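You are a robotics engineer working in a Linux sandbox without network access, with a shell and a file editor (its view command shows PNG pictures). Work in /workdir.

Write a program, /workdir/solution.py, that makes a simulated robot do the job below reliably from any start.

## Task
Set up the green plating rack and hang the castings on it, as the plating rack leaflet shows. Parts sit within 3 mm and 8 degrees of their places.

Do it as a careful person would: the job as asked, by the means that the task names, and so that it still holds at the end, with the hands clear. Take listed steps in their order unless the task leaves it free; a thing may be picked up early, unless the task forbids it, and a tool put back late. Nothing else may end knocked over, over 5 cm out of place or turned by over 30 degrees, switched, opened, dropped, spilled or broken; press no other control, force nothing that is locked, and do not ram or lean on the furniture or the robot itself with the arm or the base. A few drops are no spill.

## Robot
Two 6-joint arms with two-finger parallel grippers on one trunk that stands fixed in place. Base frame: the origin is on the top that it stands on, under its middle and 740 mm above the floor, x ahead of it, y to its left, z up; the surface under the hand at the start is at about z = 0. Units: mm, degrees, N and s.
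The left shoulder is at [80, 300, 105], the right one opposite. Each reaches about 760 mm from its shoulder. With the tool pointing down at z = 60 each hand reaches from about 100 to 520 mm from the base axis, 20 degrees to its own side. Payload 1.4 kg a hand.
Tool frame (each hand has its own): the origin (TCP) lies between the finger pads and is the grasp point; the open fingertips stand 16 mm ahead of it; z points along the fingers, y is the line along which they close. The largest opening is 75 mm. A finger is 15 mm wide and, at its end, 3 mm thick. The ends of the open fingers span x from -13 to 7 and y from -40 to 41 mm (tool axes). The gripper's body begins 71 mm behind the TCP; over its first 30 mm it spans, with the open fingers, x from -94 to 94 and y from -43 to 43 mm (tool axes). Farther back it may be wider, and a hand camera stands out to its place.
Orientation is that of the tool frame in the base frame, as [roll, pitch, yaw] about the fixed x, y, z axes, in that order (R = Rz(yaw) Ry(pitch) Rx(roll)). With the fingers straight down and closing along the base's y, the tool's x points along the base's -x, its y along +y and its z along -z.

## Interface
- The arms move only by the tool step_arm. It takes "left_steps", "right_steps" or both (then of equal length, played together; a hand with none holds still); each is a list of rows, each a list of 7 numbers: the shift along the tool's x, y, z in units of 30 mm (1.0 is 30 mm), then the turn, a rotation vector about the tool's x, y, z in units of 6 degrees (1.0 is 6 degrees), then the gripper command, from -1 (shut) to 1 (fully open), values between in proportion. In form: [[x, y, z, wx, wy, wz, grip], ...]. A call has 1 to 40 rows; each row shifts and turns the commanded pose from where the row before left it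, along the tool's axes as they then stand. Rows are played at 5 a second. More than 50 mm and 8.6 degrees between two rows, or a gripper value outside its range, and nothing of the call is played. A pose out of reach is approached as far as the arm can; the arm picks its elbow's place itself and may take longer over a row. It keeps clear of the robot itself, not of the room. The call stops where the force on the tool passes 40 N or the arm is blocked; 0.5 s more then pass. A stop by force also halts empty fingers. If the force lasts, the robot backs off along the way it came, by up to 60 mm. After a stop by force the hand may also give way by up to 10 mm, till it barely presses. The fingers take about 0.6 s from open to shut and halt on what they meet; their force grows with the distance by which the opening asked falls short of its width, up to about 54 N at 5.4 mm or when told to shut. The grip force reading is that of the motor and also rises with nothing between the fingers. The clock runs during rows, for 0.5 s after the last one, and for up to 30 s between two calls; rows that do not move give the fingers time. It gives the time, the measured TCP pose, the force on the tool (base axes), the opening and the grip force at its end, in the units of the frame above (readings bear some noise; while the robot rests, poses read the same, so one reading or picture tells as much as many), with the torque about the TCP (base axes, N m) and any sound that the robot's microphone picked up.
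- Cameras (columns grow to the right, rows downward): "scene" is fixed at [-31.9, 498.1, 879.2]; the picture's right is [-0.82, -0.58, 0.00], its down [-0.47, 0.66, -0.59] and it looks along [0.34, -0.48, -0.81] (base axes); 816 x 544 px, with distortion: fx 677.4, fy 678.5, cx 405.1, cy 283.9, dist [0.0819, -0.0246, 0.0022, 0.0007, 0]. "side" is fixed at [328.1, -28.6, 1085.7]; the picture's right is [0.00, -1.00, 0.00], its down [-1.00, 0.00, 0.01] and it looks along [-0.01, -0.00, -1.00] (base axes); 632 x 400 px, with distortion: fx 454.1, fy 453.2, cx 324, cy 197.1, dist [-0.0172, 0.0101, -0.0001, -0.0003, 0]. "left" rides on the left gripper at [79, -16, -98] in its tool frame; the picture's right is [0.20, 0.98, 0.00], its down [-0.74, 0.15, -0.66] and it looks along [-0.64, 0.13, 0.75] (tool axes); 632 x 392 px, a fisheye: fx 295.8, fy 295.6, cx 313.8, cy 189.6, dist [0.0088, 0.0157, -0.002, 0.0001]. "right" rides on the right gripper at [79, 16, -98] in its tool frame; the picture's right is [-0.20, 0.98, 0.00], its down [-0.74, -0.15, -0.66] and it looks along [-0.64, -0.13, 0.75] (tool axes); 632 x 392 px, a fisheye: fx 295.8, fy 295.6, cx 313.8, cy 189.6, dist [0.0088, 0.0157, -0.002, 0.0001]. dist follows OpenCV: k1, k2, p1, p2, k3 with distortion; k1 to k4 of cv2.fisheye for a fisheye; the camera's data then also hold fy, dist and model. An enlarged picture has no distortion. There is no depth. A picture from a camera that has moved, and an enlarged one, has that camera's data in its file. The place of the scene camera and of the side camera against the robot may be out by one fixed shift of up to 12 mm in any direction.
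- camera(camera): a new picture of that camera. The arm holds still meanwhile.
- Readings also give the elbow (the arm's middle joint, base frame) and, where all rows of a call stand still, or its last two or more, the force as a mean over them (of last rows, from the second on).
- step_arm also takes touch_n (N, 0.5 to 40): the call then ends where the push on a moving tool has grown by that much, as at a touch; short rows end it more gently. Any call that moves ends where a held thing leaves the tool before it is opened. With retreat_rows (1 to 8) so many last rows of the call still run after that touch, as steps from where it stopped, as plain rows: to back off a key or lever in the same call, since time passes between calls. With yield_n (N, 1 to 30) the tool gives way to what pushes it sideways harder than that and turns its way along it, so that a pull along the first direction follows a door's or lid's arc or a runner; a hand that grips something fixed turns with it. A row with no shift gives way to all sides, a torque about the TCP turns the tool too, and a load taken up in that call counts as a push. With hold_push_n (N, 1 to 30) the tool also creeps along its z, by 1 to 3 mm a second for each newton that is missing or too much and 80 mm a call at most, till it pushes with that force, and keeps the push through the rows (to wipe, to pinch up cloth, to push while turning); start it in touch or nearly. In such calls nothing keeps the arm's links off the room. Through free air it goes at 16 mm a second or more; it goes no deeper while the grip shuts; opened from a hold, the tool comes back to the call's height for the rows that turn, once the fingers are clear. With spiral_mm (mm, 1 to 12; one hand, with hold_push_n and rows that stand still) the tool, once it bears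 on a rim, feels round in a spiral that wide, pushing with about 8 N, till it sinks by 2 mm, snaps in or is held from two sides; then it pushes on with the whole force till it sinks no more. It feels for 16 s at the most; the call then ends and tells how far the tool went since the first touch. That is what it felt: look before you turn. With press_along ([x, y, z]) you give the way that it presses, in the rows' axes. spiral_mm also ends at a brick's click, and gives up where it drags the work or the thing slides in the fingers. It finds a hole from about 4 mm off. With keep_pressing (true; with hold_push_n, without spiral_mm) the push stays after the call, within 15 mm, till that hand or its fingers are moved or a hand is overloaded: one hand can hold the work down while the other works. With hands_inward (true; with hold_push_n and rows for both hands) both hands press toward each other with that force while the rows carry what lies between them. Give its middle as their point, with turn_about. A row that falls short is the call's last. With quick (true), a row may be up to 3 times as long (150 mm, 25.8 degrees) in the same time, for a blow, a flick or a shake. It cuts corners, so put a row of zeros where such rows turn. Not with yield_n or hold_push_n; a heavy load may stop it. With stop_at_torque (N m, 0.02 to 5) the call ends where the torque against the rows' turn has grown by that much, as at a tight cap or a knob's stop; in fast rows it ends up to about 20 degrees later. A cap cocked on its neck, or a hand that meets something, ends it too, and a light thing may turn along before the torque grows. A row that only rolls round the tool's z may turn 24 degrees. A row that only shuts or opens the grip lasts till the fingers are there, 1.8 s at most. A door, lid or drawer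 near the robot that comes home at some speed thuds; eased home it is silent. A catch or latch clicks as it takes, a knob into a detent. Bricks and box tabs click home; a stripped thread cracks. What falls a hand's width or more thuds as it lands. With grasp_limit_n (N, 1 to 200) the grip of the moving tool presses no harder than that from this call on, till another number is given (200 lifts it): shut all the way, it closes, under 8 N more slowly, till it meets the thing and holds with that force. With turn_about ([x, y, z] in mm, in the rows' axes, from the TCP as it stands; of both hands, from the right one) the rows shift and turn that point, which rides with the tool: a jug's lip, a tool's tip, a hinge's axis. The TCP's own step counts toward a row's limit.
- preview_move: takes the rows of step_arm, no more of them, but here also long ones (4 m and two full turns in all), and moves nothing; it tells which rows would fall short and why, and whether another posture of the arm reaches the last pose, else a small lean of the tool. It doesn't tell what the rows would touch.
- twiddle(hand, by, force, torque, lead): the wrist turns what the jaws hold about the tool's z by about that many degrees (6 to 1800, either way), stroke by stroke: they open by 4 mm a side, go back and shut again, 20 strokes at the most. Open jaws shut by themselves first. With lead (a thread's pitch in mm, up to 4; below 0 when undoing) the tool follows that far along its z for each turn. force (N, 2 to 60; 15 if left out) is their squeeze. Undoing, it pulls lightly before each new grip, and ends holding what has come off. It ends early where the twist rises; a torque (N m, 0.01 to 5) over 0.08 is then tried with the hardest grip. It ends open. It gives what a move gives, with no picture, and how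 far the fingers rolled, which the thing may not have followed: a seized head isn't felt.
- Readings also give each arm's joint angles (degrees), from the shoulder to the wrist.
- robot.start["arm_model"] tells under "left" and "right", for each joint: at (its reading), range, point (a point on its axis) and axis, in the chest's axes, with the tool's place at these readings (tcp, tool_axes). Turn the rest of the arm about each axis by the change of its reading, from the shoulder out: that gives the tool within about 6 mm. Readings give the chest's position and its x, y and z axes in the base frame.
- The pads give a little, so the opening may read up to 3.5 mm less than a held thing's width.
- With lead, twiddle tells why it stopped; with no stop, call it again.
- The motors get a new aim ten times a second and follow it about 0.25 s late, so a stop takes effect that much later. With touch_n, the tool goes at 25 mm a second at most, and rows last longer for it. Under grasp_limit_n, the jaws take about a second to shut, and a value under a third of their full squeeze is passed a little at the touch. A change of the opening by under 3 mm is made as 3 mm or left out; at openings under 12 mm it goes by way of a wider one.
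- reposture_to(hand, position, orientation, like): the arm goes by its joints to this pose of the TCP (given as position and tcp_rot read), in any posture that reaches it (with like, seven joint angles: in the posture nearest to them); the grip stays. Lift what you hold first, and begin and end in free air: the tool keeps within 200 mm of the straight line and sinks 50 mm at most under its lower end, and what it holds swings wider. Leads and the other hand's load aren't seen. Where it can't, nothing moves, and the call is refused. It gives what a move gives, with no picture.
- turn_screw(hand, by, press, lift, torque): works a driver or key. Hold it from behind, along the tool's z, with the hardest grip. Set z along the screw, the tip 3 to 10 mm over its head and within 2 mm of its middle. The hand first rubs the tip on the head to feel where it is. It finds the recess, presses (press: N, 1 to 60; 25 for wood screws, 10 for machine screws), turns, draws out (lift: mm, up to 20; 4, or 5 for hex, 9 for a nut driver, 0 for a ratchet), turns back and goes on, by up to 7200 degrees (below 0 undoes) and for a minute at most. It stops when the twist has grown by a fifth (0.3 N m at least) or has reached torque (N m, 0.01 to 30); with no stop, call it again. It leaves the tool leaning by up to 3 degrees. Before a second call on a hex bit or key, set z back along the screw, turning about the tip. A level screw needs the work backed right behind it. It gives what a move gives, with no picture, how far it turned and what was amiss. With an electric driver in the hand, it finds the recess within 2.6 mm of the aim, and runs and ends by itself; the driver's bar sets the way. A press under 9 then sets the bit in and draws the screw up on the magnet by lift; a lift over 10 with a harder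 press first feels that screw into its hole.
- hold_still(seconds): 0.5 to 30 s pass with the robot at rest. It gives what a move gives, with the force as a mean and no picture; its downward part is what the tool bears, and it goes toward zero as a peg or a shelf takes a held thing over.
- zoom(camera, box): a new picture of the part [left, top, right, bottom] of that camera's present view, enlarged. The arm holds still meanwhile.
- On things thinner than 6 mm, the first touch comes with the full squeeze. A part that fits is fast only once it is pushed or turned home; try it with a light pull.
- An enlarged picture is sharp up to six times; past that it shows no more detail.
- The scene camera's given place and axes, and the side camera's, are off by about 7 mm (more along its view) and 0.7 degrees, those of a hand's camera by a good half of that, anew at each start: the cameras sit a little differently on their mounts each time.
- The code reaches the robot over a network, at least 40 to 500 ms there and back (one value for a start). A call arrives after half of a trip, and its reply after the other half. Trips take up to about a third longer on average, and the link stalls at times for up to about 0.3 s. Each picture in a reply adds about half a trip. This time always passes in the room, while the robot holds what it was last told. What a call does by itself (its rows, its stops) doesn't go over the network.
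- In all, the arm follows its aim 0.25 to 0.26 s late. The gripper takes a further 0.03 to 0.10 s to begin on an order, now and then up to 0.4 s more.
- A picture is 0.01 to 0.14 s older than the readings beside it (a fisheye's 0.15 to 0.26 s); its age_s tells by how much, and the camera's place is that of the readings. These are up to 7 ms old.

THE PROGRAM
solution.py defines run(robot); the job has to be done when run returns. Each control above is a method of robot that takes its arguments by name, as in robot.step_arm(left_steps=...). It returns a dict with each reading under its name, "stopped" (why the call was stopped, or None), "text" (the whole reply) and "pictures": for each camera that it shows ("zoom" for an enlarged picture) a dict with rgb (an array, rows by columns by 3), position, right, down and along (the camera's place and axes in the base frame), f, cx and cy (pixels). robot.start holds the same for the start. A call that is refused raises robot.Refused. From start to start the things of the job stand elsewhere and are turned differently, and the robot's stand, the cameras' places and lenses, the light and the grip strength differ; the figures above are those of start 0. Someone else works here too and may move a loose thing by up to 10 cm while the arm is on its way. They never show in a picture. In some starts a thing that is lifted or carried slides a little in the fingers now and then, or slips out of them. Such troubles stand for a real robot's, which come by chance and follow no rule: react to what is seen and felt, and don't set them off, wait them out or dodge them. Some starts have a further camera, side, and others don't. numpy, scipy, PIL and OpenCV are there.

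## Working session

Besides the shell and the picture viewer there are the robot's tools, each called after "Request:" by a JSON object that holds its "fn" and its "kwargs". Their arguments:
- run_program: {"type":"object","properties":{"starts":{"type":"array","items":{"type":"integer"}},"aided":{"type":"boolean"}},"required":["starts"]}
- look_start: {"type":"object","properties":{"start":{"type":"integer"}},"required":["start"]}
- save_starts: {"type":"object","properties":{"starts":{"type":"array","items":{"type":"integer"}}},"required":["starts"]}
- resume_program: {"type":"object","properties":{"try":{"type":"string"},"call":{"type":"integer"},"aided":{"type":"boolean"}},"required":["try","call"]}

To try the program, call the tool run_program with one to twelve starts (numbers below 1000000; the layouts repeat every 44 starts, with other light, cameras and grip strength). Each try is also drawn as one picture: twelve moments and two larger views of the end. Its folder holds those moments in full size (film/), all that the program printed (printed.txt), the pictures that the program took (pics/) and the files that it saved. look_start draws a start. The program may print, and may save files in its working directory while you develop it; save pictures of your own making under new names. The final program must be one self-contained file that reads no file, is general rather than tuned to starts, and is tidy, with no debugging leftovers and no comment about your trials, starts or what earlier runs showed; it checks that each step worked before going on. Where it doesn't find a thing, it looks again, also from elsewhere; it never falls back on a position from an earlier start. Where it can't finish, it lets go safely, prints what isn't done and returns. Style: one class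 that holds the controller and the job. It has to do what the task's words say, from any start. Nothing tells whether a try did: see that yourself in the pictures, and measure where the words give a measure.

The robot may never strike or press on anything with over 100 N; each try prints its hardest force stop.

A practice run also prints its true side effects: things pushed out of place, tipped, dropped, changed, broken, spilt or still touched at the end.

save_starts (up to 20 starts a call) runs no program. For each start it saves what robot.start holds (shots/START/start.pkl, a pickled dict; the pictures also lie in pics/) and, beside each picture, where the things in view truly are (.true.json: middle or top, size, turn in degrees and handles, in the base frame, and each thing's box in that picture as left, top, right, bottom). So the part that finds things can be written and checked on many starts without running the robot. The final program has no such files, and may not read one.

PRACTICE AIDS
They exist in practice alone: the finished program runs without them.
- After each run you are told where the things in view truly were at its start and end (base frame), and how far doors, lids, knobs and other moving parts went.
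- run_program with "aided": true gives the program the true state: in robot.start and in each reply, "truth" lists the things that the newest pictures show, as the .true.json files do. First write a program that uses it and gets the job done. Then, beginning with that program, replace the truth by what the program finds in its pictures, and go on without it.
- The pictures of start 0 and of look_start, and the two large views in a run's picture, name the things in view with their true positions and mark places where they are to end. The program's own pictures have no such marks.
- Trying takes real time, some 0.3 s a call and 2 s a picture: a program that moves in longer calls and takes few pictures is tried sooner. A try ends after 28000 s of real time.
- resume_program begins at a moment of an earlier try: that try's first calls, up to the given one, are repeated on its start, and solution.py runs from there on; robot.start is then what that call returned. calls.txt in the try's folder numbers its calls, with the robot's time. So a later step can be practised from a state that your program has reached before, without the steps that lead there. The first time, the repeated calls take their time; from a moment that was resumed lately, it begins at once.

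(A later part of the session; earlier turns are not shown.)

```bash
cd /workdir && for s in 40 41 42 43; do echo == $s; grep -E "PRINT|sight_part|CORRECT|  is |->  ?(left|right)|-> (left|right)|BLOCKED|leant|TOUCH|stopped" runs/051_start$s/log.txt | sed -E 's/ [0-9]+s\/[0-9]+\]/]/; s/ +/ /g; s/sight_part//; s/\.0\b//g' | cut -c1-150; done
```

```text
== 40
[53] -> left [364. 278. 9.] grasp [ -0. 62. 13. 120. 120. -15.] via False 4.2
[57] fit#65  cbar v36left sc 0.81 n232 [359.6 278.8 9.3 87.9]
[57] CORRECT left [302. 280. 23.] [ 4.1 -1.4 -0.6] [ 2.7 -1.1 -0.1]
[57] is [372, 265, 9, -3, 0]
[59] fit#66  cbar v37left sc 0.83 n187 [361.7 277.3 8.9 87.7]
[59] is [372, 265, 9, -3, 0]
[82] -> left [281. 394. 9.] grasp [ -0. 62. 13. 120. 120. -15.] via False 9.7
[85] fit#82  cbar v46left sc 0.69 n222 [278.2 394.3 9.7 86.9]
[85] CORRECT left [220. 397. 22.] [ 3.2 -0.5 -1.2] [ 1.4 -0.3 -0.1]
[85] is [238, 385, 9, -3, 0]
[87] fit#83  cbar v47left sc 0.68 n188 [280.1 394. 10. 86.8]
[87] is [238, 385, 9, -3, 0]
[101] BLOCKED [-0.8 0.2 7.4 -0.4 -0.7 0.1] TRUE [ 0.1 47.6 18.9 1. 3. ] F [3.4, -1.4, 3.9]
[112] BLOCKED [-0.5 -1.1 4.5 -0.1 -0.1 -0.1] TRUE [ 1.1 47.6 16.9 1. 2. ] F [-1.9, 1.3, 0.4]
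[127] BLOCKED [ 0.4 -4.5 10.5 -0.9 -1.5 -0. ] TRUE [ 0. 48.6 9.9 0. 4. ] F [-1.3, -0.5, 7.1]
[137] BLOCKED [-0.4 -0.8 7.6 -0.5 -0.8 0. ] TRUE [-0.9 46.5 18.9 1. 3. ] F [2.2, -2.1, 5.1]
[149] BLOCKED [-0. -0.3 5.3 -0.1 -0. -0. ] TRUE [ 0.1 47.6 17.9 0. 2. ] F [-2.4, 0.5, 1.8]
[152] PRINT the bar does not go into its seat 
[157] TOUCH 2.2 [-1.4 0.1 -1.8 -0. -0.4 0. ] F [-0.5, 0.4, 5.9]
[176] -> left [433. 323. 9.] grasp [ -0. 62. 13. 120. 120. -15.] via False 4.9
[179] fit#158  cbar v78left sc 0.77 n204 [435.4 321.9 9.3 89.9]
[179] CORRECT left [371. 323. 23.] [-2.7 1.2 -0.3] [-0.8 0.5 -0. ]
[179] is [442, 309, 12, 0, 2]
[181] fit#159  cbar v79left sc 0.84 n174 [434.9 321.9 9.2 89.8]
[181] is [442, 309, 12, 0, 2]
[203] -> left [298. 341. 9.] grasp [ 0. -1. 14. 127. 127. 0.] via (array([395., 280., 9.]), 90) 9.5
[206] fit#175  cbar v88left sc 0.77 n213 [311.9 343.2 8.4 94.1]
[206] is [271, 327, 9, 4, 0]
[206] PRINT the bar is not where it was 
[223] -> left [298. 341. 9.] grasp [ 0. -31. 14. 127. 127. 0.] via (array([395., 320., 9.]), 120) 11.7
[226] fit#215  cbar v103left sc 0.01 n190 [298.1 344. 9.2 94.5]
[226] fit#216  cbar v103left sc 0.69 n191 [311.9 343.2 9.5 94.2]
[226] is [271, 327, 9, 4, 0]
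[226] PRINT the bar is not where it was 
[249] -> left [261. 338. 9.] grasp [ 0. -5. 12. -116. -116. -21.] via (array([350., 280., 9.]), 90) 12
[252] fit#270  cbar v124left sc 0.93 n203 [259.1 338.2 11.7 94. ]
[252] CORRECT left [265. 339. 21.] [ 1.5 0.1 -2.8] [ 0.4 0.1 -0.4]
[252] is [271, 327, 9, 4, 0]
[254] fit#271  cbar v125left sc 0.92 n179 [259.6 338. 11.4 93.6]
[254] is [271, 327, 9, 4, 0]
[263] TOUCH 1.1 [ 0.7 0. -0.9 0. 0.2 -0. ] F [4.8, -0.1, 2.8]
[266] -> left [349. 280. 9.] grasp [ -0. 36. 12. 108. 108. -33.] via False 9.6
[269] fit#273  cbar v127left sc 0.71 n268 [348.5 280.1 10.1 90.5]
[269] CORRECT left [313. 280. 21.] [ 0.7 0.3 -1.4] [-0. 0.1 -0.2]
[269] is [358, 268, 9, 0, 0]
[271] fit#274  cbar v128left sc 0.88 n253 [347.9 279.7 9.1 90.5]
[271] is [358, 268, 9, 0, 0]
== 41
[59] -> left [365. 219. 9.] grasp [ -0. 62. 13. 120. 120. -15.] via False 4.4
[63] fit#68  cbar v42left sc 0.90 n230 [362. 218.9 7.9 91.3]
[63] CORRECT left [303. 217. 22.] [ 2.9 -0.9 0.7] [ 1.7 -0.7 0.1]
[63] is [356, 210, 9, 2, 0]
[65] fit#69  cbar v43left sc 0.86 n193 [363. 216.3 7.6 91.3]
[65] is [356, 210, 9, 2, 0]
[85] -> left [352. 282. 9.] grasp [ -0. 49. 13. 113. 113. -25.] via False 6.9
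[88] fit#86  cbar v52left sc 0.75 n248 [349. 283.2 8.6 88.9]
[88] CORRECT left [303. 283. 22.] [ 3.2 -1.7 -0.2] [ 1.3 -0.7 -0. ]
[88] is [342, 273, 9, 0, 0]
[90] fit#87  cbar v53left sc 0.83 n220 [350.5 280.8 7.6 88.8]
[90] is [342, 273, 9, 0, 0]
[112] -> left [265. 337. 9.] grasp [ 0. 31. 14. 127. -127. 0.] via (array([ 260., -320., 3.]), 90) 36.4
[115] fit#103  cbar v62left sc 0.34 n178 [269.3 337.2 9.8 -96. ]
[115] fit#104  cbar v62left sc 0.71 n170 [240.4 342.3 -6.1 -95.8]
[115] is [228, 352, 9, 175, 0]
[115] PRINT the bar is not where it was 
[135] -> left [265. 337. 9.] grasp [ 0. 5. 12. 116. -116. 21.] via (array([305., 240., 9.]), -60) 14.3
[138] fit#149  cbar v80left sc 0.01 n229 [267. 335.1 9.7 -96.4]
[138] fit#150  cbar v80left sc 0.54 n226 [279.1 334.8 11. -96.3]
[138] is [228, 352, 9, 175, 0]
[138] PRINT the bar is not where it was 
[165] -> left [248. 339. 9.] grasp [ 0. 5. 12. 116. -116. 21.] via (array([305., 200., 9.]), 120) 12.8
[168] fit#204  cbar v104left sc 0.73 n213 [236.7 340. 4.1 -96.2]
[168] CORRECT left [253. 338. 21.] [10.9 -1.3 4.8] [ 2.9 -0.3 0.4]
[168] is [228, 352, 9, 175, 0]
[170] fit#205  cbar v105left sc 0.72 n178 [238. 338.7 5. -96.7]
[170] is [228, 352, 9, 175, 0]
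[179] TOUCH 0.2 [ 1.4 0.6 0.3 -0.1 0.5 -0.2] F [-1.4, -0.1, 3.4]
[182] -> left [307. 200. 9.] grasp [ -0. 23. 13. 98. 98. -45.] via False 10.2
[186] fit#207  cbar v107left sc 0.82 n224 [307.8 201.5 9.8 120.2]
[186] CORRECT left [287. 188. 22.] [-1.1 -1.3 -0.9] [-0.2 -0.3 -0.1]
[186] is [303, 196, 9, 31, 0]
[188] fit#208  cbar v108left sc 0.73 n338 [306.8 199.3 9.7 120.1]
[188] is [303, 196, 9, 31, 0]
== 42
[59] -> left [346. 261. 9.] grasp [ -0. 62. 13. 120. 120. -15.] via False 4.2
[63] fit#60  cbar v38left sc 0.51 n217 [347.1 270.1 8.9 94.6]
[63] fit#61  cbar v38left sc 0.59 n213 [352.6 270.7 9.2 94.7]
[63] is [400, 273, 9, 6, 0]
[63] PRINT the bar is not where it was 
[82] -> left [382. 327. 9.] grasp [ -0. 62. 13. 120. 120. -15.] via False 4.5
[85] fit#109  cbar v55left sc 0.86 n230 [376.9 327.2 8.3 87.6]
[85] CORRECT left [320. 329. 23.] [ 4.7 -1. 0.5] [ 3.1 -1. 0.1]
[85] is [369, 325, 9, 0, 0]
[87] fit#110  cbar v56left sc 0.82 n191 [379.8 325.8 8. 87.5]
[87] is [369, 325, 9, 0, 0]
[108] -> left [494. 396. 9.] grasp [ -0. -51. 12. -108. 108. 33.] via (array([ 260., -280., 9.]), -150) 9.9
[111] fit#126  cbar v65left sc 0.00 n236 [493.9 398. 9.7 -83.6]
[111] fit#127  cbar v65left sc 0.01 n236 [502.6 404.5 -2.2 -86.8]
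[111] is [448, 393, 9, 8, 0]
[111] PRINT the bar is not where it was 
[129] -> left [445. 277. 9.] grasp [ -0. 64. 13. 114. 114. -24.] via False 5.9
[132] fit#171  cbar v81left sc 0.53 n241 [453.4 278.6 8.7 94.7]
[132] fit#172  cbar v81left sc 0.60 n239 [457.8 279.1 8.1 94.8]
[132] CORRECT left [381. 272. 22.] [-8.9 -1.5 0.4] [-3.1 -0.3 0. ]
[132] is [400, 273, 9, 6, 0]
[134] fit#173  cbar v82left sc 0.57 n204 [450.9 276.9 8.2 94.7]
[134] fit#174  cbar v82left sc 0.75 n198 [455.3 277.3 7.3 94.9]
[134] is [400, 273, 9, 6, 0]
[137] text step_arm ['stopped in row 9 (left hand): the held thing left the tool; the commanded pose is now the measured one']
[137] PRINT the left arm stopped: stopped in row 9 (left hand): the held thing left the tool; the commanded pose is now the measured one 
[156] -> left [447. 275. 9.] grasp [ 0. 1. 14. 127. -127. 0.] via (array([260., 280., 9.]), 150) 9
[160] fit#218  cbar v98left sc 0.13 n211 [448. 275.6 9.5 -85.9]
[160] fit#219  cbar v98left sc 0.37 n181 [436. 274.2 17.4 -85.7]
[160] is [404, 272, 9, 7, 0]
[160] PRINT the bar is not where it was 
[178] -> left [446. 275. 9.] grasp [ 0. 31. 14. 127. -127. 0.] via (array([260., 280., 9.]), 150) 11.1
[181] fit#263  cbar v114left sc 0.34 n173 [445.3 276.9 9.2 -85.6]
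[181] fit#264  cbar v114left sc 0.31 n170 [446.2 275.2 19.4 -85.7]
[181] is [404, 272, 9, 7, 0]
[181] PRINT the bar is not where it was 
[199] -> left [413. 272. 9.] grasp [ -0. 64. 13. 114. 114. -24.] via False 5.6
[202] fit#314  cbar v131left sc 0.75 n244 [407.7 272.7 8. 95. ]
[202] CORRECT left [350. 267. 22.] [ 5.7 -0.6 0.9] [ 1.5 -0.2 0.1]
[202] is [404, 272, 9, 7, 0]
[204] fit#315  cbar v132left sc 0.93 n201 [409.9 272.3 7.8 95.2]
[204] is [404, 272, 9, 7, 0]
[225] -> left [493. 396. 9.] grasp [ -0. -64. 13. -114. 114. 24.] via (array([260., 280., 9.]), -30) 15.1
[228] fit#331  cbar v141left sc 0.34 n246 [490.8 397.1 8.1 -83.7]
[228] fit#332  cbar v141left sc 0.37 n237 [481.6 396. 9.6 -83.7]
[228] is [448, 393, 9, 8, 0]
[228] PRINT the bar is not where it was 
[245] -> left [460. 392. 9.] grasp [ -0. 23. 13. 98. 98. -45.] via False 11
[248] fit#377  cbar v156left sc 0.85 n216 [456.1 392.7 6.4 96.7]
[248] CORRECT left [437. 390. 22.] [ 4.1 -0.4 2.2] [ 1.3 -0.2 0.3]
[248] is [448, 393, 9, 8, 0]
[250] fit#378  cbar v157left sc 0.71 n340 [457.9 392.5 6.8 96.8]
[250] is [448, 393, 9, 8, 0]
== 43
[62] -> right [338. 32. 9.] grasp [ -0. -62. 13. -120. 120. 15.] via False 4.5
[66] fit#72  cbar v43right sc 0.43 n144 [337.9 35.4 8.7 -88.5]
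[66] fit#73  cbar v43right sc 0.32 n198 [339.3 33.5 -3.1 -88.6]
[66] is [350, 14, 9, 0, 0]
[66] PRINT the bar is not where it was 
[99] -> left [250. 155. 9.] grasp [ -0. 64. 13. 114. 114. -24.] via False 4.7
[103] fit#137  cbar v72left sc 0.74 n247 [250.2 157. 8.1 94.4]
[103] CORRECT left [186. 150. 21.] [-0.4 -2.2 0.4] [-0.1 -1.2 0.2]
[103] is [252, 138, 9, 3, 0]
[105] fit#138  cbar v73left sc 0.77 n203 [250.8 155.5 8.7 94.4]
[105] is [252, 138, 9, 3, 0]
[127] -> left [285. 79. 9.] grasp [ -0. 51. 12. 108. 108. -33.] via False 7.9
[130] fit#154  cbar v82left sc 0.58 n228 [281.3 79.3 8.5 93.2]
[130] fit#155  cbar v82left sc 0.63 n227 [275.2 77.9 12.2 93.3]
[130] is [332, 63, 9, 2, 0]
[130] PRINT the bar is not where it was 
[162] -> right [332. 32. 9.] grasp [ -0. -49. 13. -113. 113. 25.] via False 9.7
[166] fit#212  cbar v108right sc 0.33 n177 [331.7 36.2 8.7 -88.5]
[166] fit#213  cbar v108right sc 0.43 n194 [337. 37. 16. -88.4]
[166] is [350, 14, 9, 0, 0]
[166] PRINT the bar is not where it was 
[197] -> left [350. 34. 9.] grasp [ -0. 51. 12. 108. 108. -33.] via False 10.5
[201] fit#275  cbar v135left sc 0.78 n262 [348.1 33.5 10.7 91.4]
[201] CORRECT left [300. 32. 22.] [ 2.2 0.2 -1.4] [ 0.7 0.1 -0.2]
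[201] is [350, 14, 9, 0, 0]
[203] fit#276  cbar v136left sc 0.84 n244 [348.5 33. 9.6 91.3]
[203] is [350, 14, 9, 0, 0]
[226] -> left [286. 79. 9.] grasp [ -0. 62. 13. 120. 120. -15.] via (array([260., 120., 3.]), 120) 29.5
[229] fit#292  cbar v145left sc 0.59 n229 [280.5 79.3 8. 93.1]
[229] fit#293  cbar v145left sc 0.63 n229 [282.7 79.8 5.8 93. ]
[229] is [332, 63, 9, 2, 0]
[229] PRINT the bar is not where it was 
[261] -> left [332. 82. 9.] grasp [ -0. 62. 13. 120. 120. -15.] via (array([260., 40., 3.]), 90) 28.1
[264] fit#353  cbar v172left sc 0.86 n229 [332.3 82.5 7.8 93. ]
[264] CORRECT left [270. 78. 21.] [-0.5 -0.9 0.8] [-0.1 -0.3 0.1]
[264] is [332, 63, 9, 2, 0]
[266] fit#354  cbar v173left sc 0.77 n188 [332.3 81.7 7.9 92.9]
[266] is [332, 63, 9, 2, 0]
[274] TOUCH 1 [-0.6 -1.6 0.1 0.6 -0.3 0.1] F [-0.1, 2.1, 4]
[277] -> right [261. 38. 3.] grasp [-14. 55. 0. 69. 69. 69.] via False 13.6
[281] fit#356  cbar v175right sc 0.81 n221 [261.5 44.5 5.7 97.3]
[281] CORRECT right [206. 38. 17.] [-0.9 -6. -2.7] [-0.8 -2.3 -2.2]
[281] is [259, 34, 14, -1, 90]
[283] fit#357  cbar v176right sc 0.91 n235 [260.6 42.4 4. 143.3]
[283] is [259, 34, 14, -1, 90]
```

```bash
cd /workdir && for s in 40 41 42 43; do echo == $s; grep -E "identify bar" runs/051_start$s/log.txt | sed -E 's/ [0-9]+s\/[0-9]+\]/]/; s/ +/ /g; s/identify bar//; s/\.0\b//g' | awk '{k=$3; if(!(k in b)){o[n++]=k} if($5>s[k]){s[k]=$5;b[k]=$0} if(!(k in b))b[k]=$0} END{for(i=0;i<n;i++)print b[o[i]]}' | cut -c1-150; done; sed -n 1,297p src/p2.py
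```

```text
== 40
[44] fit#34  v26scene sc 0.86 n119 [222.4 335.1 9.3 94.6]
[45] fit#36  v27scene sc 0.95 n237 [363.8 277.6 8.9 88. ]
[52] fit#54  v34side sc 0.81 n148 [281.5 394.1 9. 87.2]
[53] fit#59  v35side sc 0.83 n195 [273.7 339.4 9. 94.7]
[167] fit#127  v68scene sc 0.81 n101 [217.1 334.7 9. 94.6]
[175] fit#147  v76side sc 0.99 n238 [432.7 323.1 9.1 89.9]
[176] fit#152  v77side sc 0.71 n177 [298.2 341.4 9. 94.6]
[223] fit#209  v102side sc 0.79 n180 [297.9 341.3 9. 94.7]
[235] fit#242  v110scene sc 0.80 n103 [216.9 334.7 9.3 94.6]
[243] fit#256  v118side sc 0.80 n192 [298.2 341.4 9. 94.7]
[249] fit#264  v123side sc 0.99 n238 [260.6 338.4 8.9 94.2]
== 41
[47] fit#25  v29scene sc 1.00 n236 [352.3 281.6 8.8 88.9]
[48] fit#30  v30scene sc 0.81 n204 [264.7 337.1 8.9 -95.3]
[52] fit#42  v34scene sc 0.96 n235 [364.9 218.5 8.9 91.8]
[128] fit#129  v72scene sc 0.81 n204 [264.7 337. 8.9 -95.3]
[150] fit#175  v90scene sc 0.81 n204 [264.7 337. 8.9 -95.3]
[165] fit#198  v103scene sc 0.99 n120 [247.7 338.6 8.9 -95.4]
== 42
[47] fit#32  v27scene sc 0.79 n201 [493.1 395.9 9. 96.3]
[49] fit#40  v29side sc 1.00 n238 [346.5 260.5 8.9 95.9]
[50] fit#47  v30side sc 1.00 n238 [381.6 326.9 8.8 88.2]
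[73] fit#82  v45scene sc 0.79 n198 [444.4 277.1 9.3 -85.3]
[77] fit#90  v49scene sc 0.79 n201 [493.6 396. 9. 96.3]
[80] fit#100  v52side sc 0.99 n238 [381.6 326.9 8.8 88.2]
[122] fit#152  v73scene sc 0.79 n197 [444.4 277.1 9.3 -85.3]
[124] fit#156  v75scene sc 0.79 n201 [494.1 396. 9. 96.3]
[148] fit#197  v89scene sc 0.80 n199 [447. 275.2 9.3 -85.1]
[151] fit#203  v92scene sc 0.78 n199 [494.7 396.1 9. 96.3]
[170] fit#242  v105scene sc 0.81 n200 [445.9 275.1 9.3 -85.1]
[173] fit#248  v108scene sc 0.79 n201 [493.1 395.9 9. 96.3]
[190] fit#287  v121scene sc 0.81 n200 [445.9 275.1 9.3 -85.1]
[193] fit#293  v124scene sc 0.79 n201 [493.1 395.9 9. 96.3]
[197] fit#304  v128side sc 1.00 n238 [413.4 272.2 8.9 95.2]
[239] fit#356  v149scene sc 0.79 n200 [494.1 396. 9. 96.3]
[243] fit#367  v153side sc 1.00 n238 [460.3 392.2 8.9 96.5]
== 43
[52] fit#39  v32scene sc 0.88 n198 [337.7 32.3 9. 91.2]
[56] fit#51  v36scene sc 0.70 n174 [286.6 78.8 8.9 93.3]
[62] fit#66  v42side sc 1.00 n237 [249.9 154.7 8.9 94.3]
[81] fit#98  v55scene sc 0.87 n197 [335.2 32.2 9. 91.2]
[84] fit#108  v58scene sc 0.69 n173 [284.8 78.7 9. 93.3]
[90] fit#123  v64side sc 1.00 n237 [249.9 154.7 8.9 94.3]
[147] fit#185  v95scene sc 0.85 n195 [331.8 32.1 9. 91.2]
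[150] fit#196  v98scene sc 0.68 n176 [281.8 78.5 9. -86.7]
[181] fit#240  v120scene sc 0.88 n198 [337.2 32.2 9. 91.2]
[183] fit#248  v122scene sc 0.70 n175 [286. 78.8 9. 93.3]
[188] fit#261  v127side sc 0.98 n238 [350.3 33.8 9.1 91.4]
[243] fit#320  v156scene sc 0.70 n175 [284.8 78.8 9. 93.3]
[251] fit#339  v164side sc 0.96 n237 [331.9 81.8 8.9 93.1]

# ---------------------------------------------------------------- fitting shapes to pictures
# A view is a picture without distortion: rgb, f, centre, the camera's pose, and a mask of what the robot hides.

EDGE_STRENGTH = {'green': .03, 'copper': .035, 'gold': .035, 'silver': .014, 'pale': .02, 'dark': .03}
# Pixels by which blur and glare may fatten or thin a whole outline.  On a finger's wedge that would hide a shift.
BLEED = {**dict.fromkeys(EDGE_STRENGTH, 1.), 'dark': .02}
GOOD_SCORE = {'green': .5, 'copper': .42, 'gold': .45, 'silver': .42}


def pixels(view, local):
    return local[..., :2] / np.maximum(local[..., 2:], 1) * view.f + view.centre


def project(view, points):
    return pixels(view, apply(inv(view.pose), points))


def ground(view, pixel, height):
    """Where the ray through a pixel is at that height."""
    ray = view.pose[:3, :3] @ np.r_[pixel - view.centre, view.f]
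    return view.pose[:3, 3] + ray * (height - view.pose[2, 3]) / min(ray[2], -1e-3)


def sample(image, at, outside=0):
    return cv2.remap(image, at.astype(np.float32), None, cv2.INTER_LINEAR, borderValue=outside)


def clipped(hull, level):
    """The part of a hull in which `level`, given at its corners, is positive."""
    keep = level > 0
    if keep.all() or not keep.any():
        return hull[keep]
    shares = level[keep] / (level[keep] - level[~keep, None])
    crossings = hull[keep] + (hull[~keep, None] - hull[keep]) * shares[..., None]
    return np.unique(np.vstack([hull[keep], *crossings]), axis=0)


def paint(view, hulls, pose=np.eye(4), mask=None, before=None):
    """Marks the pixels that these hulls cover, optionally only with what is nearer than the point `before`."""
    mask = np.zeros(view.rgb.shape[:2], np.uint8) if mask is None else mask
    limit = np.array([0, 0, 1e5]) if before is None else apply(inv(view.pose), before)
    for hull in apply(inv(view.pose) @ pose, hulls):
        hull = clipped(hull, hull[:, 2] - 15)
        hull = clipped(hull, (limit - hull) @ limit)
        if len(hull):
            corners = (8 * pixels(view, hull)).round().astype(np.int32)
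            cv2.fillConvexPoly(mask, cv2.convexHull(corners), 1, cv2.LINE_8, 3)
    return mask


def grown(mask, by):
    return cv2.dilate(mask, np.ones((2 * int(by) + 1,) * 2, np.uint8))


def tint(view, colour):
    """A picture that is the brighter the more a pixel has of this colour."""
    if colour not in view.cache:
        red, green, blue = cv2.split(cv2.GaussianBlur(view.rgb.astype(np.float32), (0, 0), .9))
        if colour == 'green':
            value = (green - np.maximum(red, blue)) / (green + 30)
        elif colour in ('copper', 'gold'):
            value = (red - blue) / (red + blue + 25)
        elif colour == 'silver':
            value = np.log(red + green + blue + 90) + 2 * (blue - red) / (red + blue + 100)
        else:
            value = np.log(red + green + blue + 90) * (-1 if colour == 'dark' else 1)
        view.cache[colour] = value
    return view.cache[colour]


def colour_response(view, colour, at, normals):
    """How well the picture shows, at each pixel in `at`, an edge of that colour with that row's normal (1: just)."""
    if ('slope', colour) not in view.cache:
        value = tint(view, colour) / (-8 * EDGE_STRENGTH[colour])
        view.cache['slope', colour] = np.dstack([cv2.Sobel(value, -1, 1, 0), cv2.Sobel(value, -1, 0, 1)])
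    slope = sample(view.cache['slope', colour], at)
    nx, ny = normals.astype(np.float32).T[:, :, None]
    across, along = slope[..., 0] * nx + slope[..., 1] * ny, slope[..., 1] * nx - slope[..., 0] * ny
    return (abs(across) if colour == 'silver' else across) - .8 * abs(along)


def edge_response(view, shape, points, at, normals):
    """The same for the edges at these points of a shape."""
    response, bare = colour_response(view, shape.colour, at, normals), points[:, 0] < shape.coloured_from
    if bare.any():
        response[bare] = colour_response(view, 'silver', at[bare], normals[bare])
    return response


def outline(view, shape, pose, hidden):
    """The visible points of a shape's outline: in its own frame, as pixels, with their outward normals."""
    to_camera = inv(view.pose) @ pose
    edges = np.vstack([shape.edges, shape.edges])
    rays = unit(edges[:, :3] - inv(to_camera)[:3, 3])
    normals = unit(np.cross(edges[:, 3:6], rays)) * np.repeat([[1], [-1]], len(shape.edges), 0)
    keep = np.ones(len(edges), bool)
    for limit in (edges[:, 6:9], edges[:, 9:12]):
        glancing = shape.sheen * (edges[:, 12] > .4) * ((rays * limit).sum(1) > 0) * (abs(limit[:, 0]) < .5)
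        keep &= (normals * limit).sum(1) >= glancing
    points = (edges[:, :3] + normals * edges[:, 12:])[keep]
    normals = unit(normals[keep] @ to_camera[:2, :3].T)
    local = apply(to_camera, points)
    at = pixels(view, local)
    keep = np.nonzero((local[:, 2] > 20) & (at > 5).all(1) & (at < np.subtract(hidden.shape[::-1], 6)).all(1))[0]
    covered = paint(view, shape.hulls, pose, hidden.copy())
    for step in (1.7, 3.5):
        probe = (at[keep] + step * normals[keep]).round().astype(int)
        keep = keep[covered[probe[:, 1], probe[:, 0]] == 0]
    return points[keep], at[keep], normals[keep]


def outline_length(view, shape, pose):
    """How many points a shape's outline would have if nothing hid it and the picture had no border."""
    roomy = Bag(f=view.f, pose=view.pose, centre=view.centre + 800 - project(view, pose[:3, 3]))
    return max(1, len(outline(roomy, shape, pose, np.zeros((1600, 1600), np.uint8))[0]))


def sensitivity(view, pose, points, normals):
    """How far each point's pixel moves along its normal for a small motion of the shape."""
    to_camera = inv(view.pose) @ pose
    local = apply(to_camera, points)
    rows = np.c_[normals, -(normals * local[:, :2]).sum(1) / local[:, 2]] * view.f / local[:, 2:] @ to_camera[:3, :3]
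    return np.c_[rows, np.radians(np.cross(points, rows))]


def slide(view, shape, pose, cov, hidden):
    """Moves a pose, within what its covariance allows, by the shift in the picture that suits its outline best."""
    points, at, normals = outline(view, shape, pose, hidden)
    if len(points) < 12:
        return 0., pose
    moves = sensitivity(view, pose, np.tile(points.mean(0), (2, 1)), np.eye(2))
    blur = moves @ cov @ moves.T + np.eye(2)
    reach = np.minimum(np.ceil(1.5 * np.sqrt(np.diag(blur))), 45)
    shifts = 2 * np.mgrid[-reach[0]:reach[0] + 1, -reach[1]:reach[1] + 1].transpose(1, 2, 0)
    some = slice(None, None, 1 + len(at) // 160)
    motions = cov @ moves.T @ inv(blur) @ shifts.reshape(-1, 2).T
    moved = np.dstack([sensitivity(view, pose, points[some], np.tile(axis, (len(at[some]), 1))).astype(np.float32)
                       @ motions.astype(np.float32) for axis in np.eye(2)])
    response = edge_response(view, shape, points[some], at[some, None].astype(np.float32) + moved, normals[some])
    score = cv2.GaussianBlur(np.clip(response, 0, 1.5).mean(0).reshape(shifts.shape[:2]), (0, 0), .8)
    score = score * np.exp(-.03 * (shifts @ inv(blur) * shifts).sum(-1))
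    return score.max(), pose @ frame(*motions[:, score.argmax()])


def nearest_edges(view, shape, points, at, normals, reach):
    """For each outline pixel, how far along its normal the likeliest edge lies, and whether there is one."""
    steps = np.arange(-reach - 1., reach + 2)
    response = edge_response(view, shape, points, at[:, None] + steps[:, None] * normals[:, None], normals)
    before, here, after = response[:, :-2], response[:, 1:-1], response[:, 2:]
    merit = ((here >= before) & (here > after) & (here > 1)) * np.sqrt(abs(here)) * np.exp(-(steps[1:-1] / reach) ** 2)
    best = np.arange(len(at)), merit.argmax(1)
    bend = np.minimum(before[best] - 2 * here[best] + after[best], -1e-6)
    return steps[1:-1][best[1]] + np.clip((before[best] - after[best]) / (2 * bend), -.5, .5), merit[best] > 0


def fit(view, shape, guess, cov, hidden, reaches=(12, 9, 7, 5, 4, 3), start=None):
    """Fits a shape's pose to a view.  The score is the share of its visible outline that lies on an edge."""
    pose = slide(view, shape, guess, cov, hidden)[1] if start is None else start
    prior = information = inv(cov)
    for reach in reaches:
        points, at, normals = outline(view, shape, pose, hidden)
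        count = len(points)
        if count < 12:
            return Bag(pose=guess, cov=cov, score=0., count=count)
        offsets, found = nearest_edges(view, shape, points, at, normals, reach)
        points, normals, targets = points[found], normals[found], (at + offsets[:, None] * normals)[found]
        for _ in range(3):
            misses = ((targets - project(view, apply(pose, points))) * normals).sum(1)
            weights = (3 / reach) ** 2 / (1 + (4 * misses / reach) ** 2) / 2
            rows = sensitivity(view, pose, points, normals)
            rows -= weights @ rows / (weights.sum() + BLEED[shape.colour] ** -2)
            information = rows.T @ (rows * weights[:, None]) + prior
            pull = rows.T @ (weights * misses) - prior @ twist(inv(guess) @ pose)
            pose = pose @ frame(*np.linalg.solve(information, pull))
    return Bag(pose=pose, cov=inv(information), score=(abs(misses) < 1.5).sum() / count, count=count)


def best_fit(view, shape, guesses, sigmas, hidden):
    """The best fit from several guesses, each uncertain by `sigmas` in upright axes."""
    starts = []
    for guess in guesses:
        cov = spread(sigmas, inv(guess) @ frame(*guess[:3, 3]))
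        starts.append((*slide(view, shape, guess, cov, hidden), guess, cov))
    starts.sort(key=lambda start: -start[0])
    fits = [fit(view, shape, guess, cov, hidden, start=pose) for _, pose, guess, cov in starts[:4]]
    return max(fits, key=lambda found: found.score * found.count / (found.count + 30))


def likeliest(fits, colour, margin=.12):
    """The first of these fits unless it lacks that margin and a later one is clearly better; None if none is good."""
    best = Bag(score=-1.)
    for found in fits:
        if found.score > best.score + .12 or found.score > GOOD_SCORE[colour] > best.score:
            best = found
        if best.score > GOOD_SCORE[colour] + margin:
            break
    return best if best.score > GOOD_SCORE[colour] else None


def support(view, shape, pose, hidden):
    """How strongly the picture shows a shape's outline just where it is."""
    points, at, normals = outline(view, shape, pose, hidden)
    if len(at) < 8:
        return 0.
    near = at[:, None] + np.arange(-1.5, 1.6)[:, None] * normals[:, None]
    return np.clip(edge_response(view, shape, points, near, normals).max(1), 0, 2).mean()


def stands_out(view, shape, pose, hidden):
    """Whether a shape has more of its colour than what is around it.  A silver outline alone also fits a hole."""
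    body = paint(view, shape.hulls, pose)
    inside, around = (tint(view, shape.colour)[mask > hidden] for mask in (body, grown(body, 7) - grown(body, 2)))
    return min(len(inside), len(around)) > 10 and np.percentile(inside, 70) - np.percentile(around, 70) > .05


def changes(view, before):
    """The pixels that differ from an earlier view by more than a shadow; their `marks` are the same four points."""
    new, warp = tint(view, 'pale'), cv2.getPerspectiveTransform(before.marks, view.marks)
    old = cv2.warpPerspective(tint(before, 'pale'), warp, new.shape[::-1], borderMode=cv2.BORDER_REPLICATE)
    shift = cv2.phaseCorrelate(*(image - cv2.blur(image, (9, 9)) for image in (old, new)))[0]
    change = new - ndimage.shift(old, np.clip(shift[::-1], -2, 2), order=1, mode='nearest')
    return (change > .08) | (change < -.3)


def filled(view, shape, pose, hidden, pixel_mask):
    """How much more of a mask lies within a shape's outline than around it."""
    body = paint(view, shape.hulls, pose)
    inside, around = (pixel_mask[mask > hidden] for mask in (body, grown(body, 7) - grown(body, 2)))
    return (inside.sum() + 30) / (len(inside) + 60) - around.sum() / (len(around) + 60)


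def bar_ends_show(view, pose, hidden):
    """Whether the green goes as far as a bar's ends and no farther.  Its outline also fits one prong along."""
    for middle in (-142, -89, 89, 142):
        at = project(view, apply(pose, np.linspace([0, middle - 14, 6], [0, middle + 14, 6], 12)))[None]
        green = sample(tint(view, 'green'), at)[sample(hidden, at, 1) == 0]
        if len(green) > 5 and (np.median(green) > .1) != (abs(middle) < 100):
            return False
    return True


def prong_tips_show(view, pose, hidden):
    """From -1 to 1: whether the prongs' tips are grey where they stand in front of a bar's green face."""
    if apply(inv(pose), view.pose[:3, 3])[0] > -25:
        return 0.
    face = paint(view, [CORNERS * [0, 114, 8] - [3, 0, 0]], pose)
    tips = paint(view, [CORNERS * [0, 1.5, 1.7] + [-25, y, -6.2] for y in PRONGS], pose) > hidden
    return np.sign(.08 - tint(view, 'green')[tips & (face > 0)]).sum() / (tips.sum() + 10)


def rack_guesses(view, unseen=0.):
    """Level poses at which the rack's frame covers the most green; what the robot hides counts as `unseen`."""
    blur = 4 * view.f / max(250, norm(view.pose[:3, 3] - [350, 0, 100]))
    green = cv2.resize((tint(view, 'green') > .12).astype(np.uint8), None, fx=.5, fy=.5)
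    green = cv2.morphologyEx(green, cv2.MORPH_TOPHAT, np.ones((2 * int(2.5 * blur) + 1,) * 2, np.uint8))
    nearness = np.exp(-np.square(cv2.distanceTransform(1 - green, cv2.DIST_L2, 3) / blur))
    nearness = np.pad(np.maximum(nearness, unseen * cv2.resize(view.hidden, green.shape[::-1])), 1)
    places = np.mgrid[150:600:9., -500:500:9., 0:1].reshape(3, -1).T
    to_camera, guesses = inv(view.pose), []
    for yaw in range(0, 360, 6):
        points = apply(to_camera @ frame(rz=yaw), SHAPES['frame'].balls[::7, :3])
        at = pixels(view, points + (places @ to_camera[:3, :3].T)[:, None]) / 2 + 1.5
        at = np.clip(at, 0, np.subtract(nearness.shape[::-1], 1)).astype(int)
        score = nearness[at[..., 1], at[..., 0]].mean(1)
        guesses.append((score.max(), frame(*places[score.argmax()], rz=yaw)))
    return [pose for _, pose in sorted(guesses, key=lambda guess: -guess[0])[:4]]


def tray_guesses(view, hidden, allowed):
    """Level poses on these cells of the map at which the tray covers a light square, if possible with gold on it."""
    at = project(view, MAP_CELLS + [0, 0, 12])
    seen = sample(hidden, at, 1) == 0
    if not (seen & allowed).any():
        return []
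    light = sample(tint(view, 'pale'), at)
    light = np.clip(light - np.percentile(light[seen & (norm(MAP_CELLS, axis=-1) < 700)], 35), 0, .3)
    cells = np.mgrid[-33:34, -33:34, 0:1][..., 0].transpose(1, 2, 0) * MAP_CELL

    def mean(image, area, unseen=0.):
        total, weight = cv2.split(cv2.filter2D(np.float32(np.dstack([image * seen, seen])), -1, area / area.sum()))
        return (total + .15 * unseen) / (weight + .15)

    scores = []
    for yaw in range(0, 90, 5):
        x, y, _ = apply(frame(rz=-yaw), cells).transpose(2, 0, 1)
        steps = [mean(light, (abs(out - 64) < 12) & (abs(along) < 76))
                 - mean(light, (abs(out - 92) < 12) & (abs(along) < 76), .05)
                 for out, along in ((x, y), (-x, y), (y, x), (-y, x))]
        scores.append(np.sum(steps, 0) + np.min(steps, 0))
    gold = mean(sample(tint(view, 'gold'), at) > .2, norm(cells, axis=-1) < 66)
    best = (np.max(scores, 0) + np.minimum(10 * gold, .2)) * allowed
    peaks = np.argwhere((best == ndimage.maximum_filter(best, 25)) & (best > .2))
    return [frame(*MAP_CELLS[cell], rz=5 * np.argmax(scores, 0)[cell])
            for cell in sorted(map(tuple, peaks), key=lambda cell: -best[cell])[:3]]
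```

```bash
cd /workdir && python3 v.py s400 r51.40 54 152 82 r51.41 30 r51.42 32 82 r51.43 39 51
```

```text
(no output)
```

View /workdir/m.png

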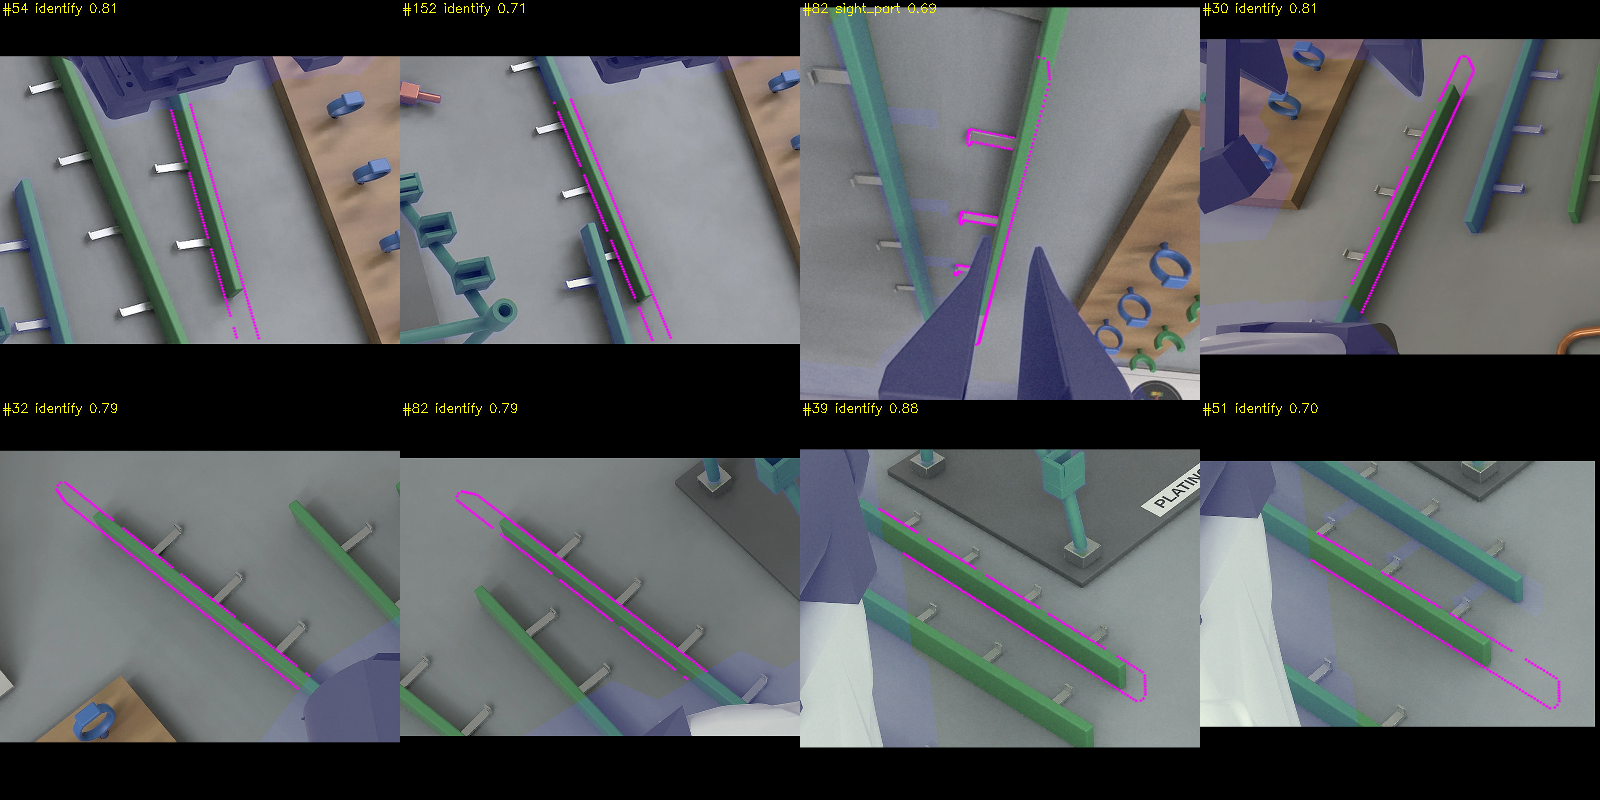

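```bash
cd /workdir && ls old; grep -n "spare" old/src_043/p4.py | head; grep -n "for shift in {0" runs/0[23]*/solution.py | cut -c1-220 | awk -F: '!s[$3 $4]++'; cat > e1.py <<'EOF'
from ed import *
rep("""                poses = [frame(z=top, rz=blob.heading + turn) @ frame(y=shift) @ rest for shift in {0, -spare, spare}]
                found = best_fit(view, shape, list(map(on_patch, poses)), [4, 4, 1, 1.5, 1.5, 3], hidden)
""","""                centred = on_patch(frame(z=top, rz=blob.heading + turn) @ rest)
                poses = [centred @ frame(y=shift) for shift in {0, -spare, spare}]
                found = best_fit(view, shape, poses, [4, 4, 1, 1.5, 1.5, 3], hidden)
""")
rep("""    for middle in (-142, -89, 89, 142):
        at = project(view, apply(pose, np.linspace([0, middle - 14, 6], [0, middle + 14, 6], 12)))[None]
""","""    for middle in (-136, -92, 92, 136):
        at = project(view, apply(pose, np.linspace([0, middle - 13, 8], [0, middle + 13, 8], 14)))[None]
""")
EOF
python3 e1.py
```

```text
an.py
ba2.py
base0.py
chk.py
final_048.py
kfit.py
m2.png
m_scene.png
m_side.png
rack_ba.pkl
src_019
src_021
src_023
src_025
src_026
src_028
src_029
src_030
src_031
src_033
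src_037_slide
src_039
src_041
src_043
src_047
292:            spare, fits = max(0, 231 - blob.length) / 2, []
294:                poses = [frame(z=top, rz=blob.heading + turn) @ frame(y=shift) @ rest for shift in {0, -spare, spare}]
runs/020_start0/solution.py:1135:            turns = [frame(rz=blob.heading + 90) @ frame(y=shift) for shift in {0, -spare, spare}]
runs/038_start23/solution.py:1395:                poses = [frame(z=top, rz=blob.heading + turn) @ frame(y=shift) @ rest for shift in {0, -spare, spare}]
```

```bash
cd /workdir && cat > e1.py <<'EOF'
from ed import *
rep("[0, middle - 13, 8], [0, middle + 13, 8], 14","[0, middle - 13, 6], [0, middle + 13, 6], 14")
EOF
python3 e1.py; cat > a52.py <<'EOF'
from v import *
def old(view, pose, hidden):
    for middle in (-142, -89, 89, 142):
        at = project(view, apply(pose, np.linspace([0, middle - 14, 6], [0, middle + 14, 6], 12)))[None]
        green = sample(tint(view, 'green'), at)[sample(hidden, at, 1) == 0]
        if len(green) > 5 and (np.median(green) > .1) != (abs(middle) < 100):
            return False
    return True
N=0
for d in sorted(glob.glob('runs/0[345]*/dbg.pkl')):
    r=d[5:8]+'.'+d.split('start')[1].split('/')[0]
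    try: D=load(r)
    except Exception as e: continue
    for n,f in enumerate(D['fits']):
        if f['who']=='sight_part' and f['kind']=='cbar' and f['score']>.5:
            f,v,h,sh=fitview(D,n);a,b=old(v,f['pose'],h),bar_ends_show(v,f['pose'],h);N+=1
            if a!=b or not b: print(r,n,a,b,end=' | ')
print(N)
EOF
python3 a52.py
```

```text
030.21 115 True False | 030.25 169 False False | 031.25 127 True False | 033.25 79 False False | 033.5 145 True False | 034.27 97 True False | 038.23 62 False False | 038.23 63 False False | 039.7 156 True False | 040.6 119 False False | 040.9 99 True False | 041.1 98 False False | 043.51 102 True False | 046.78 108 True False | 051.40 82 True False | 051.40 83 False False | 051.40 175 False False | 051.40 216 False False | 051.41 150 False False | 051.41 208 False False | 051.42 60 False False | 051.42 61 False False | 051.42 171 True False | 051.42 172 False False | 051.42 173 False False | 051.42 174 False False | 051.43 154 False False | 051.43 155 False False | 051.43 292 False False | 051.43 293 False False | 376
```

```bash
cd /workdir && python3 v.py s320 r30.21 115 r31.25 127 r33.5 145 r34.27 97 r39.7 156 r40.9 99 r43.51 102 r46.78 108 r51.41 208 r41.1 98
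```

```text
(no output)
```

View /workdir/m.png

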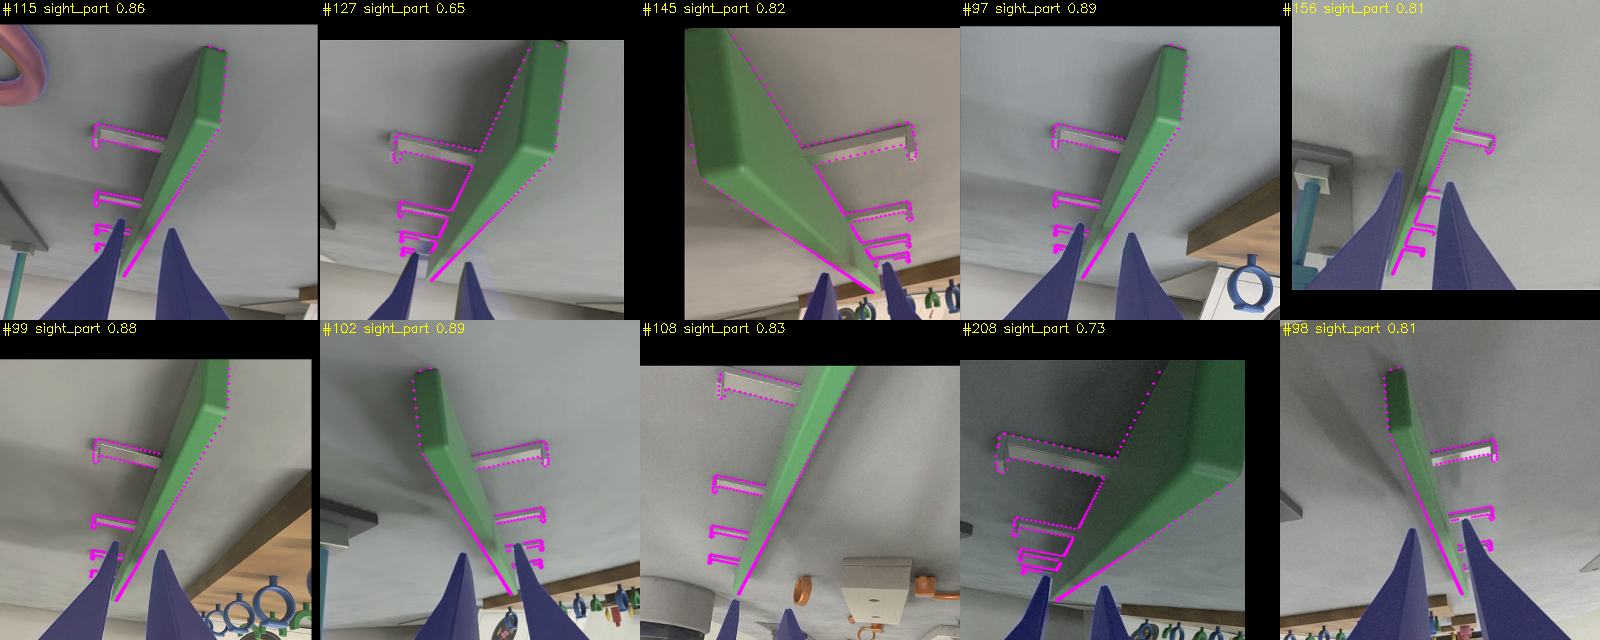

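```bash
cd /workdir && cat > e1.py <<'EOF'
from ed import *
span("def bar_ends_show(","def prong_tips_show",'''def bar_ends_show(view, pose, hidden):
    """Whether the green goes as far as a bar's ends and no farther.  Its outline also fits one prong along."""
    body = grown(paint(view, SHAPES['bar'].hulls, pose), 4)
    for middle in (-136, -92, 92, 136):
        within = abs(middle) < 100
        at = project(view, apply(pose, np.mgrid[0:1, middle - 13:middle + 14:2, -6:7:6].reshape(3, -1).T))[None]
        green = sample(tint(view, 'green'), at)[sample(hidden if within else hidden | body, at, 1) == 0]
        if len(green) > 11 and (np.median(green) > .1) != within:
            return False
    return True


''')
EOF
python3 e1.py; python3 a52.py
```

```text
030.25 169 False True | 031.25 127 True False | 033.25 79 False True | 038.23 62 False False | 038.23 63 False False | 038.23 182 True False | 038.23 183 True False | 040.6 119 False True | 041.1 98 False True | 051.40 82 True False | 051.40 83 False False | 051.40 175 False False | 051.40 216 False False | 051.41 150 False False | 051.41 208 False True | 051.42 60 False False | 051.42 61 False False | 051.42 171 True False | 051.42 172 False False | 051.42 173 False False | 051.42 174 False False | 051.42 378 True False | 051.43 154 False False | 051.43 155 False False | 051.43 292 False False | 051.43 293 False False | 376
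```

```bash
cd /workdir && python3 v.py s320 r31.25 127 r38.23 62 182 183 r51.42 378; cat > a53.py <<'EOF'
from v import *
for r,n in(('31.25',127),('38.23',182),('38.23',183),('51.42',378)):
    f,view,hidden,sh=fitview(load(r),n);pose=f['pose'];body = grown(paint(view, SHAPES['bar'].hulls, pose), 4);o=[]
    for middle in (-136, -92, 92, 136):
        within = abs(middle) < 100
        at = project(view, apply(pose, np.mgrid[0:1, middle - 13:middle + 14:2, -6:7:6].reshape(3, -1).T))[None]
        g = sample(tint(view, 'green'), at)[sample(hidden if within else hidden | body, at, 1) == 0];o.append((len(g),np.percentile(g,[25,50,75]).round(2) if len(g) else 0))
    print(r,n,o)
EOF
python3 a53.py
```

```text
31.25 127 [(0, 0), (42, array([0.09, 0.09, 0.22])), (42, array([0.19, 0.21, 0.36])), (7, array([0.03, 0.03, 0.03]))]
38.23 182 [(0, 0), (42, array([0.09, 0.1 , 0.16])), (42, array([0.17, 0.18, 0.3 ])), (0, 0)]
38.23 183 [(0, 0), (40, array([0.09, 0.1 , 0.16])), (42, array([0.17, 0.18, 0.31])), (0, 0)]
51.42 378 [(0, 0), (15, array([0.09, 0.09, 0.09])), (42, array([0.17, 0.2 , 0.29])), (0, 0)]
```

View /workdir/m.png

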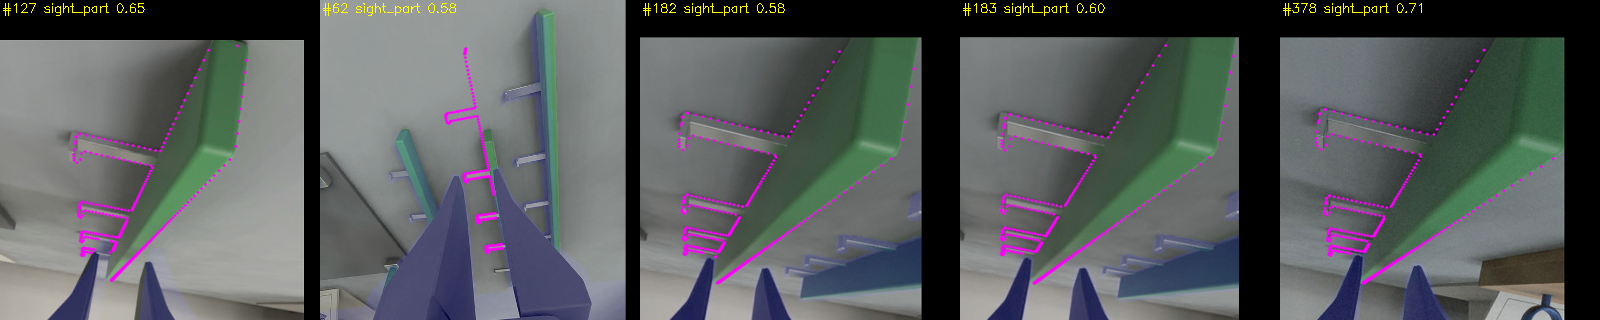

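```bash
cd /workdir && cat > e1.py <<'EOF'
from ed import *
rep("(np.median(green) > .1) != within:","(np.percentile(green, 75 if within else 50) > .1) != within:")
EOF
python3 e1.py; python3 a52.py; ./mk.sh t5.py
```

```text
030.25 169 False True | 033.25 79 False True | 038.23 62 False False | 038.23 63 False False | 040.6 119 False True | 041.1 98 False True | 051.40 82 True False | 051.40 83 False False | 051.40 175 False False | 051.40 216 False False | 051.41 150 False False | 051.41 208 False True | 051.42 60 False False | 051.42 61 False False | 051.42 171 True False | 051.42 172 False False | 051.42 173 False False | 051.42 174 False False | 051.42 378 True False | 051.43 154 False False | 051.43 155 False False | 051.43 292 False False | 051.43 293 False False | 376
2524 solution.py
```

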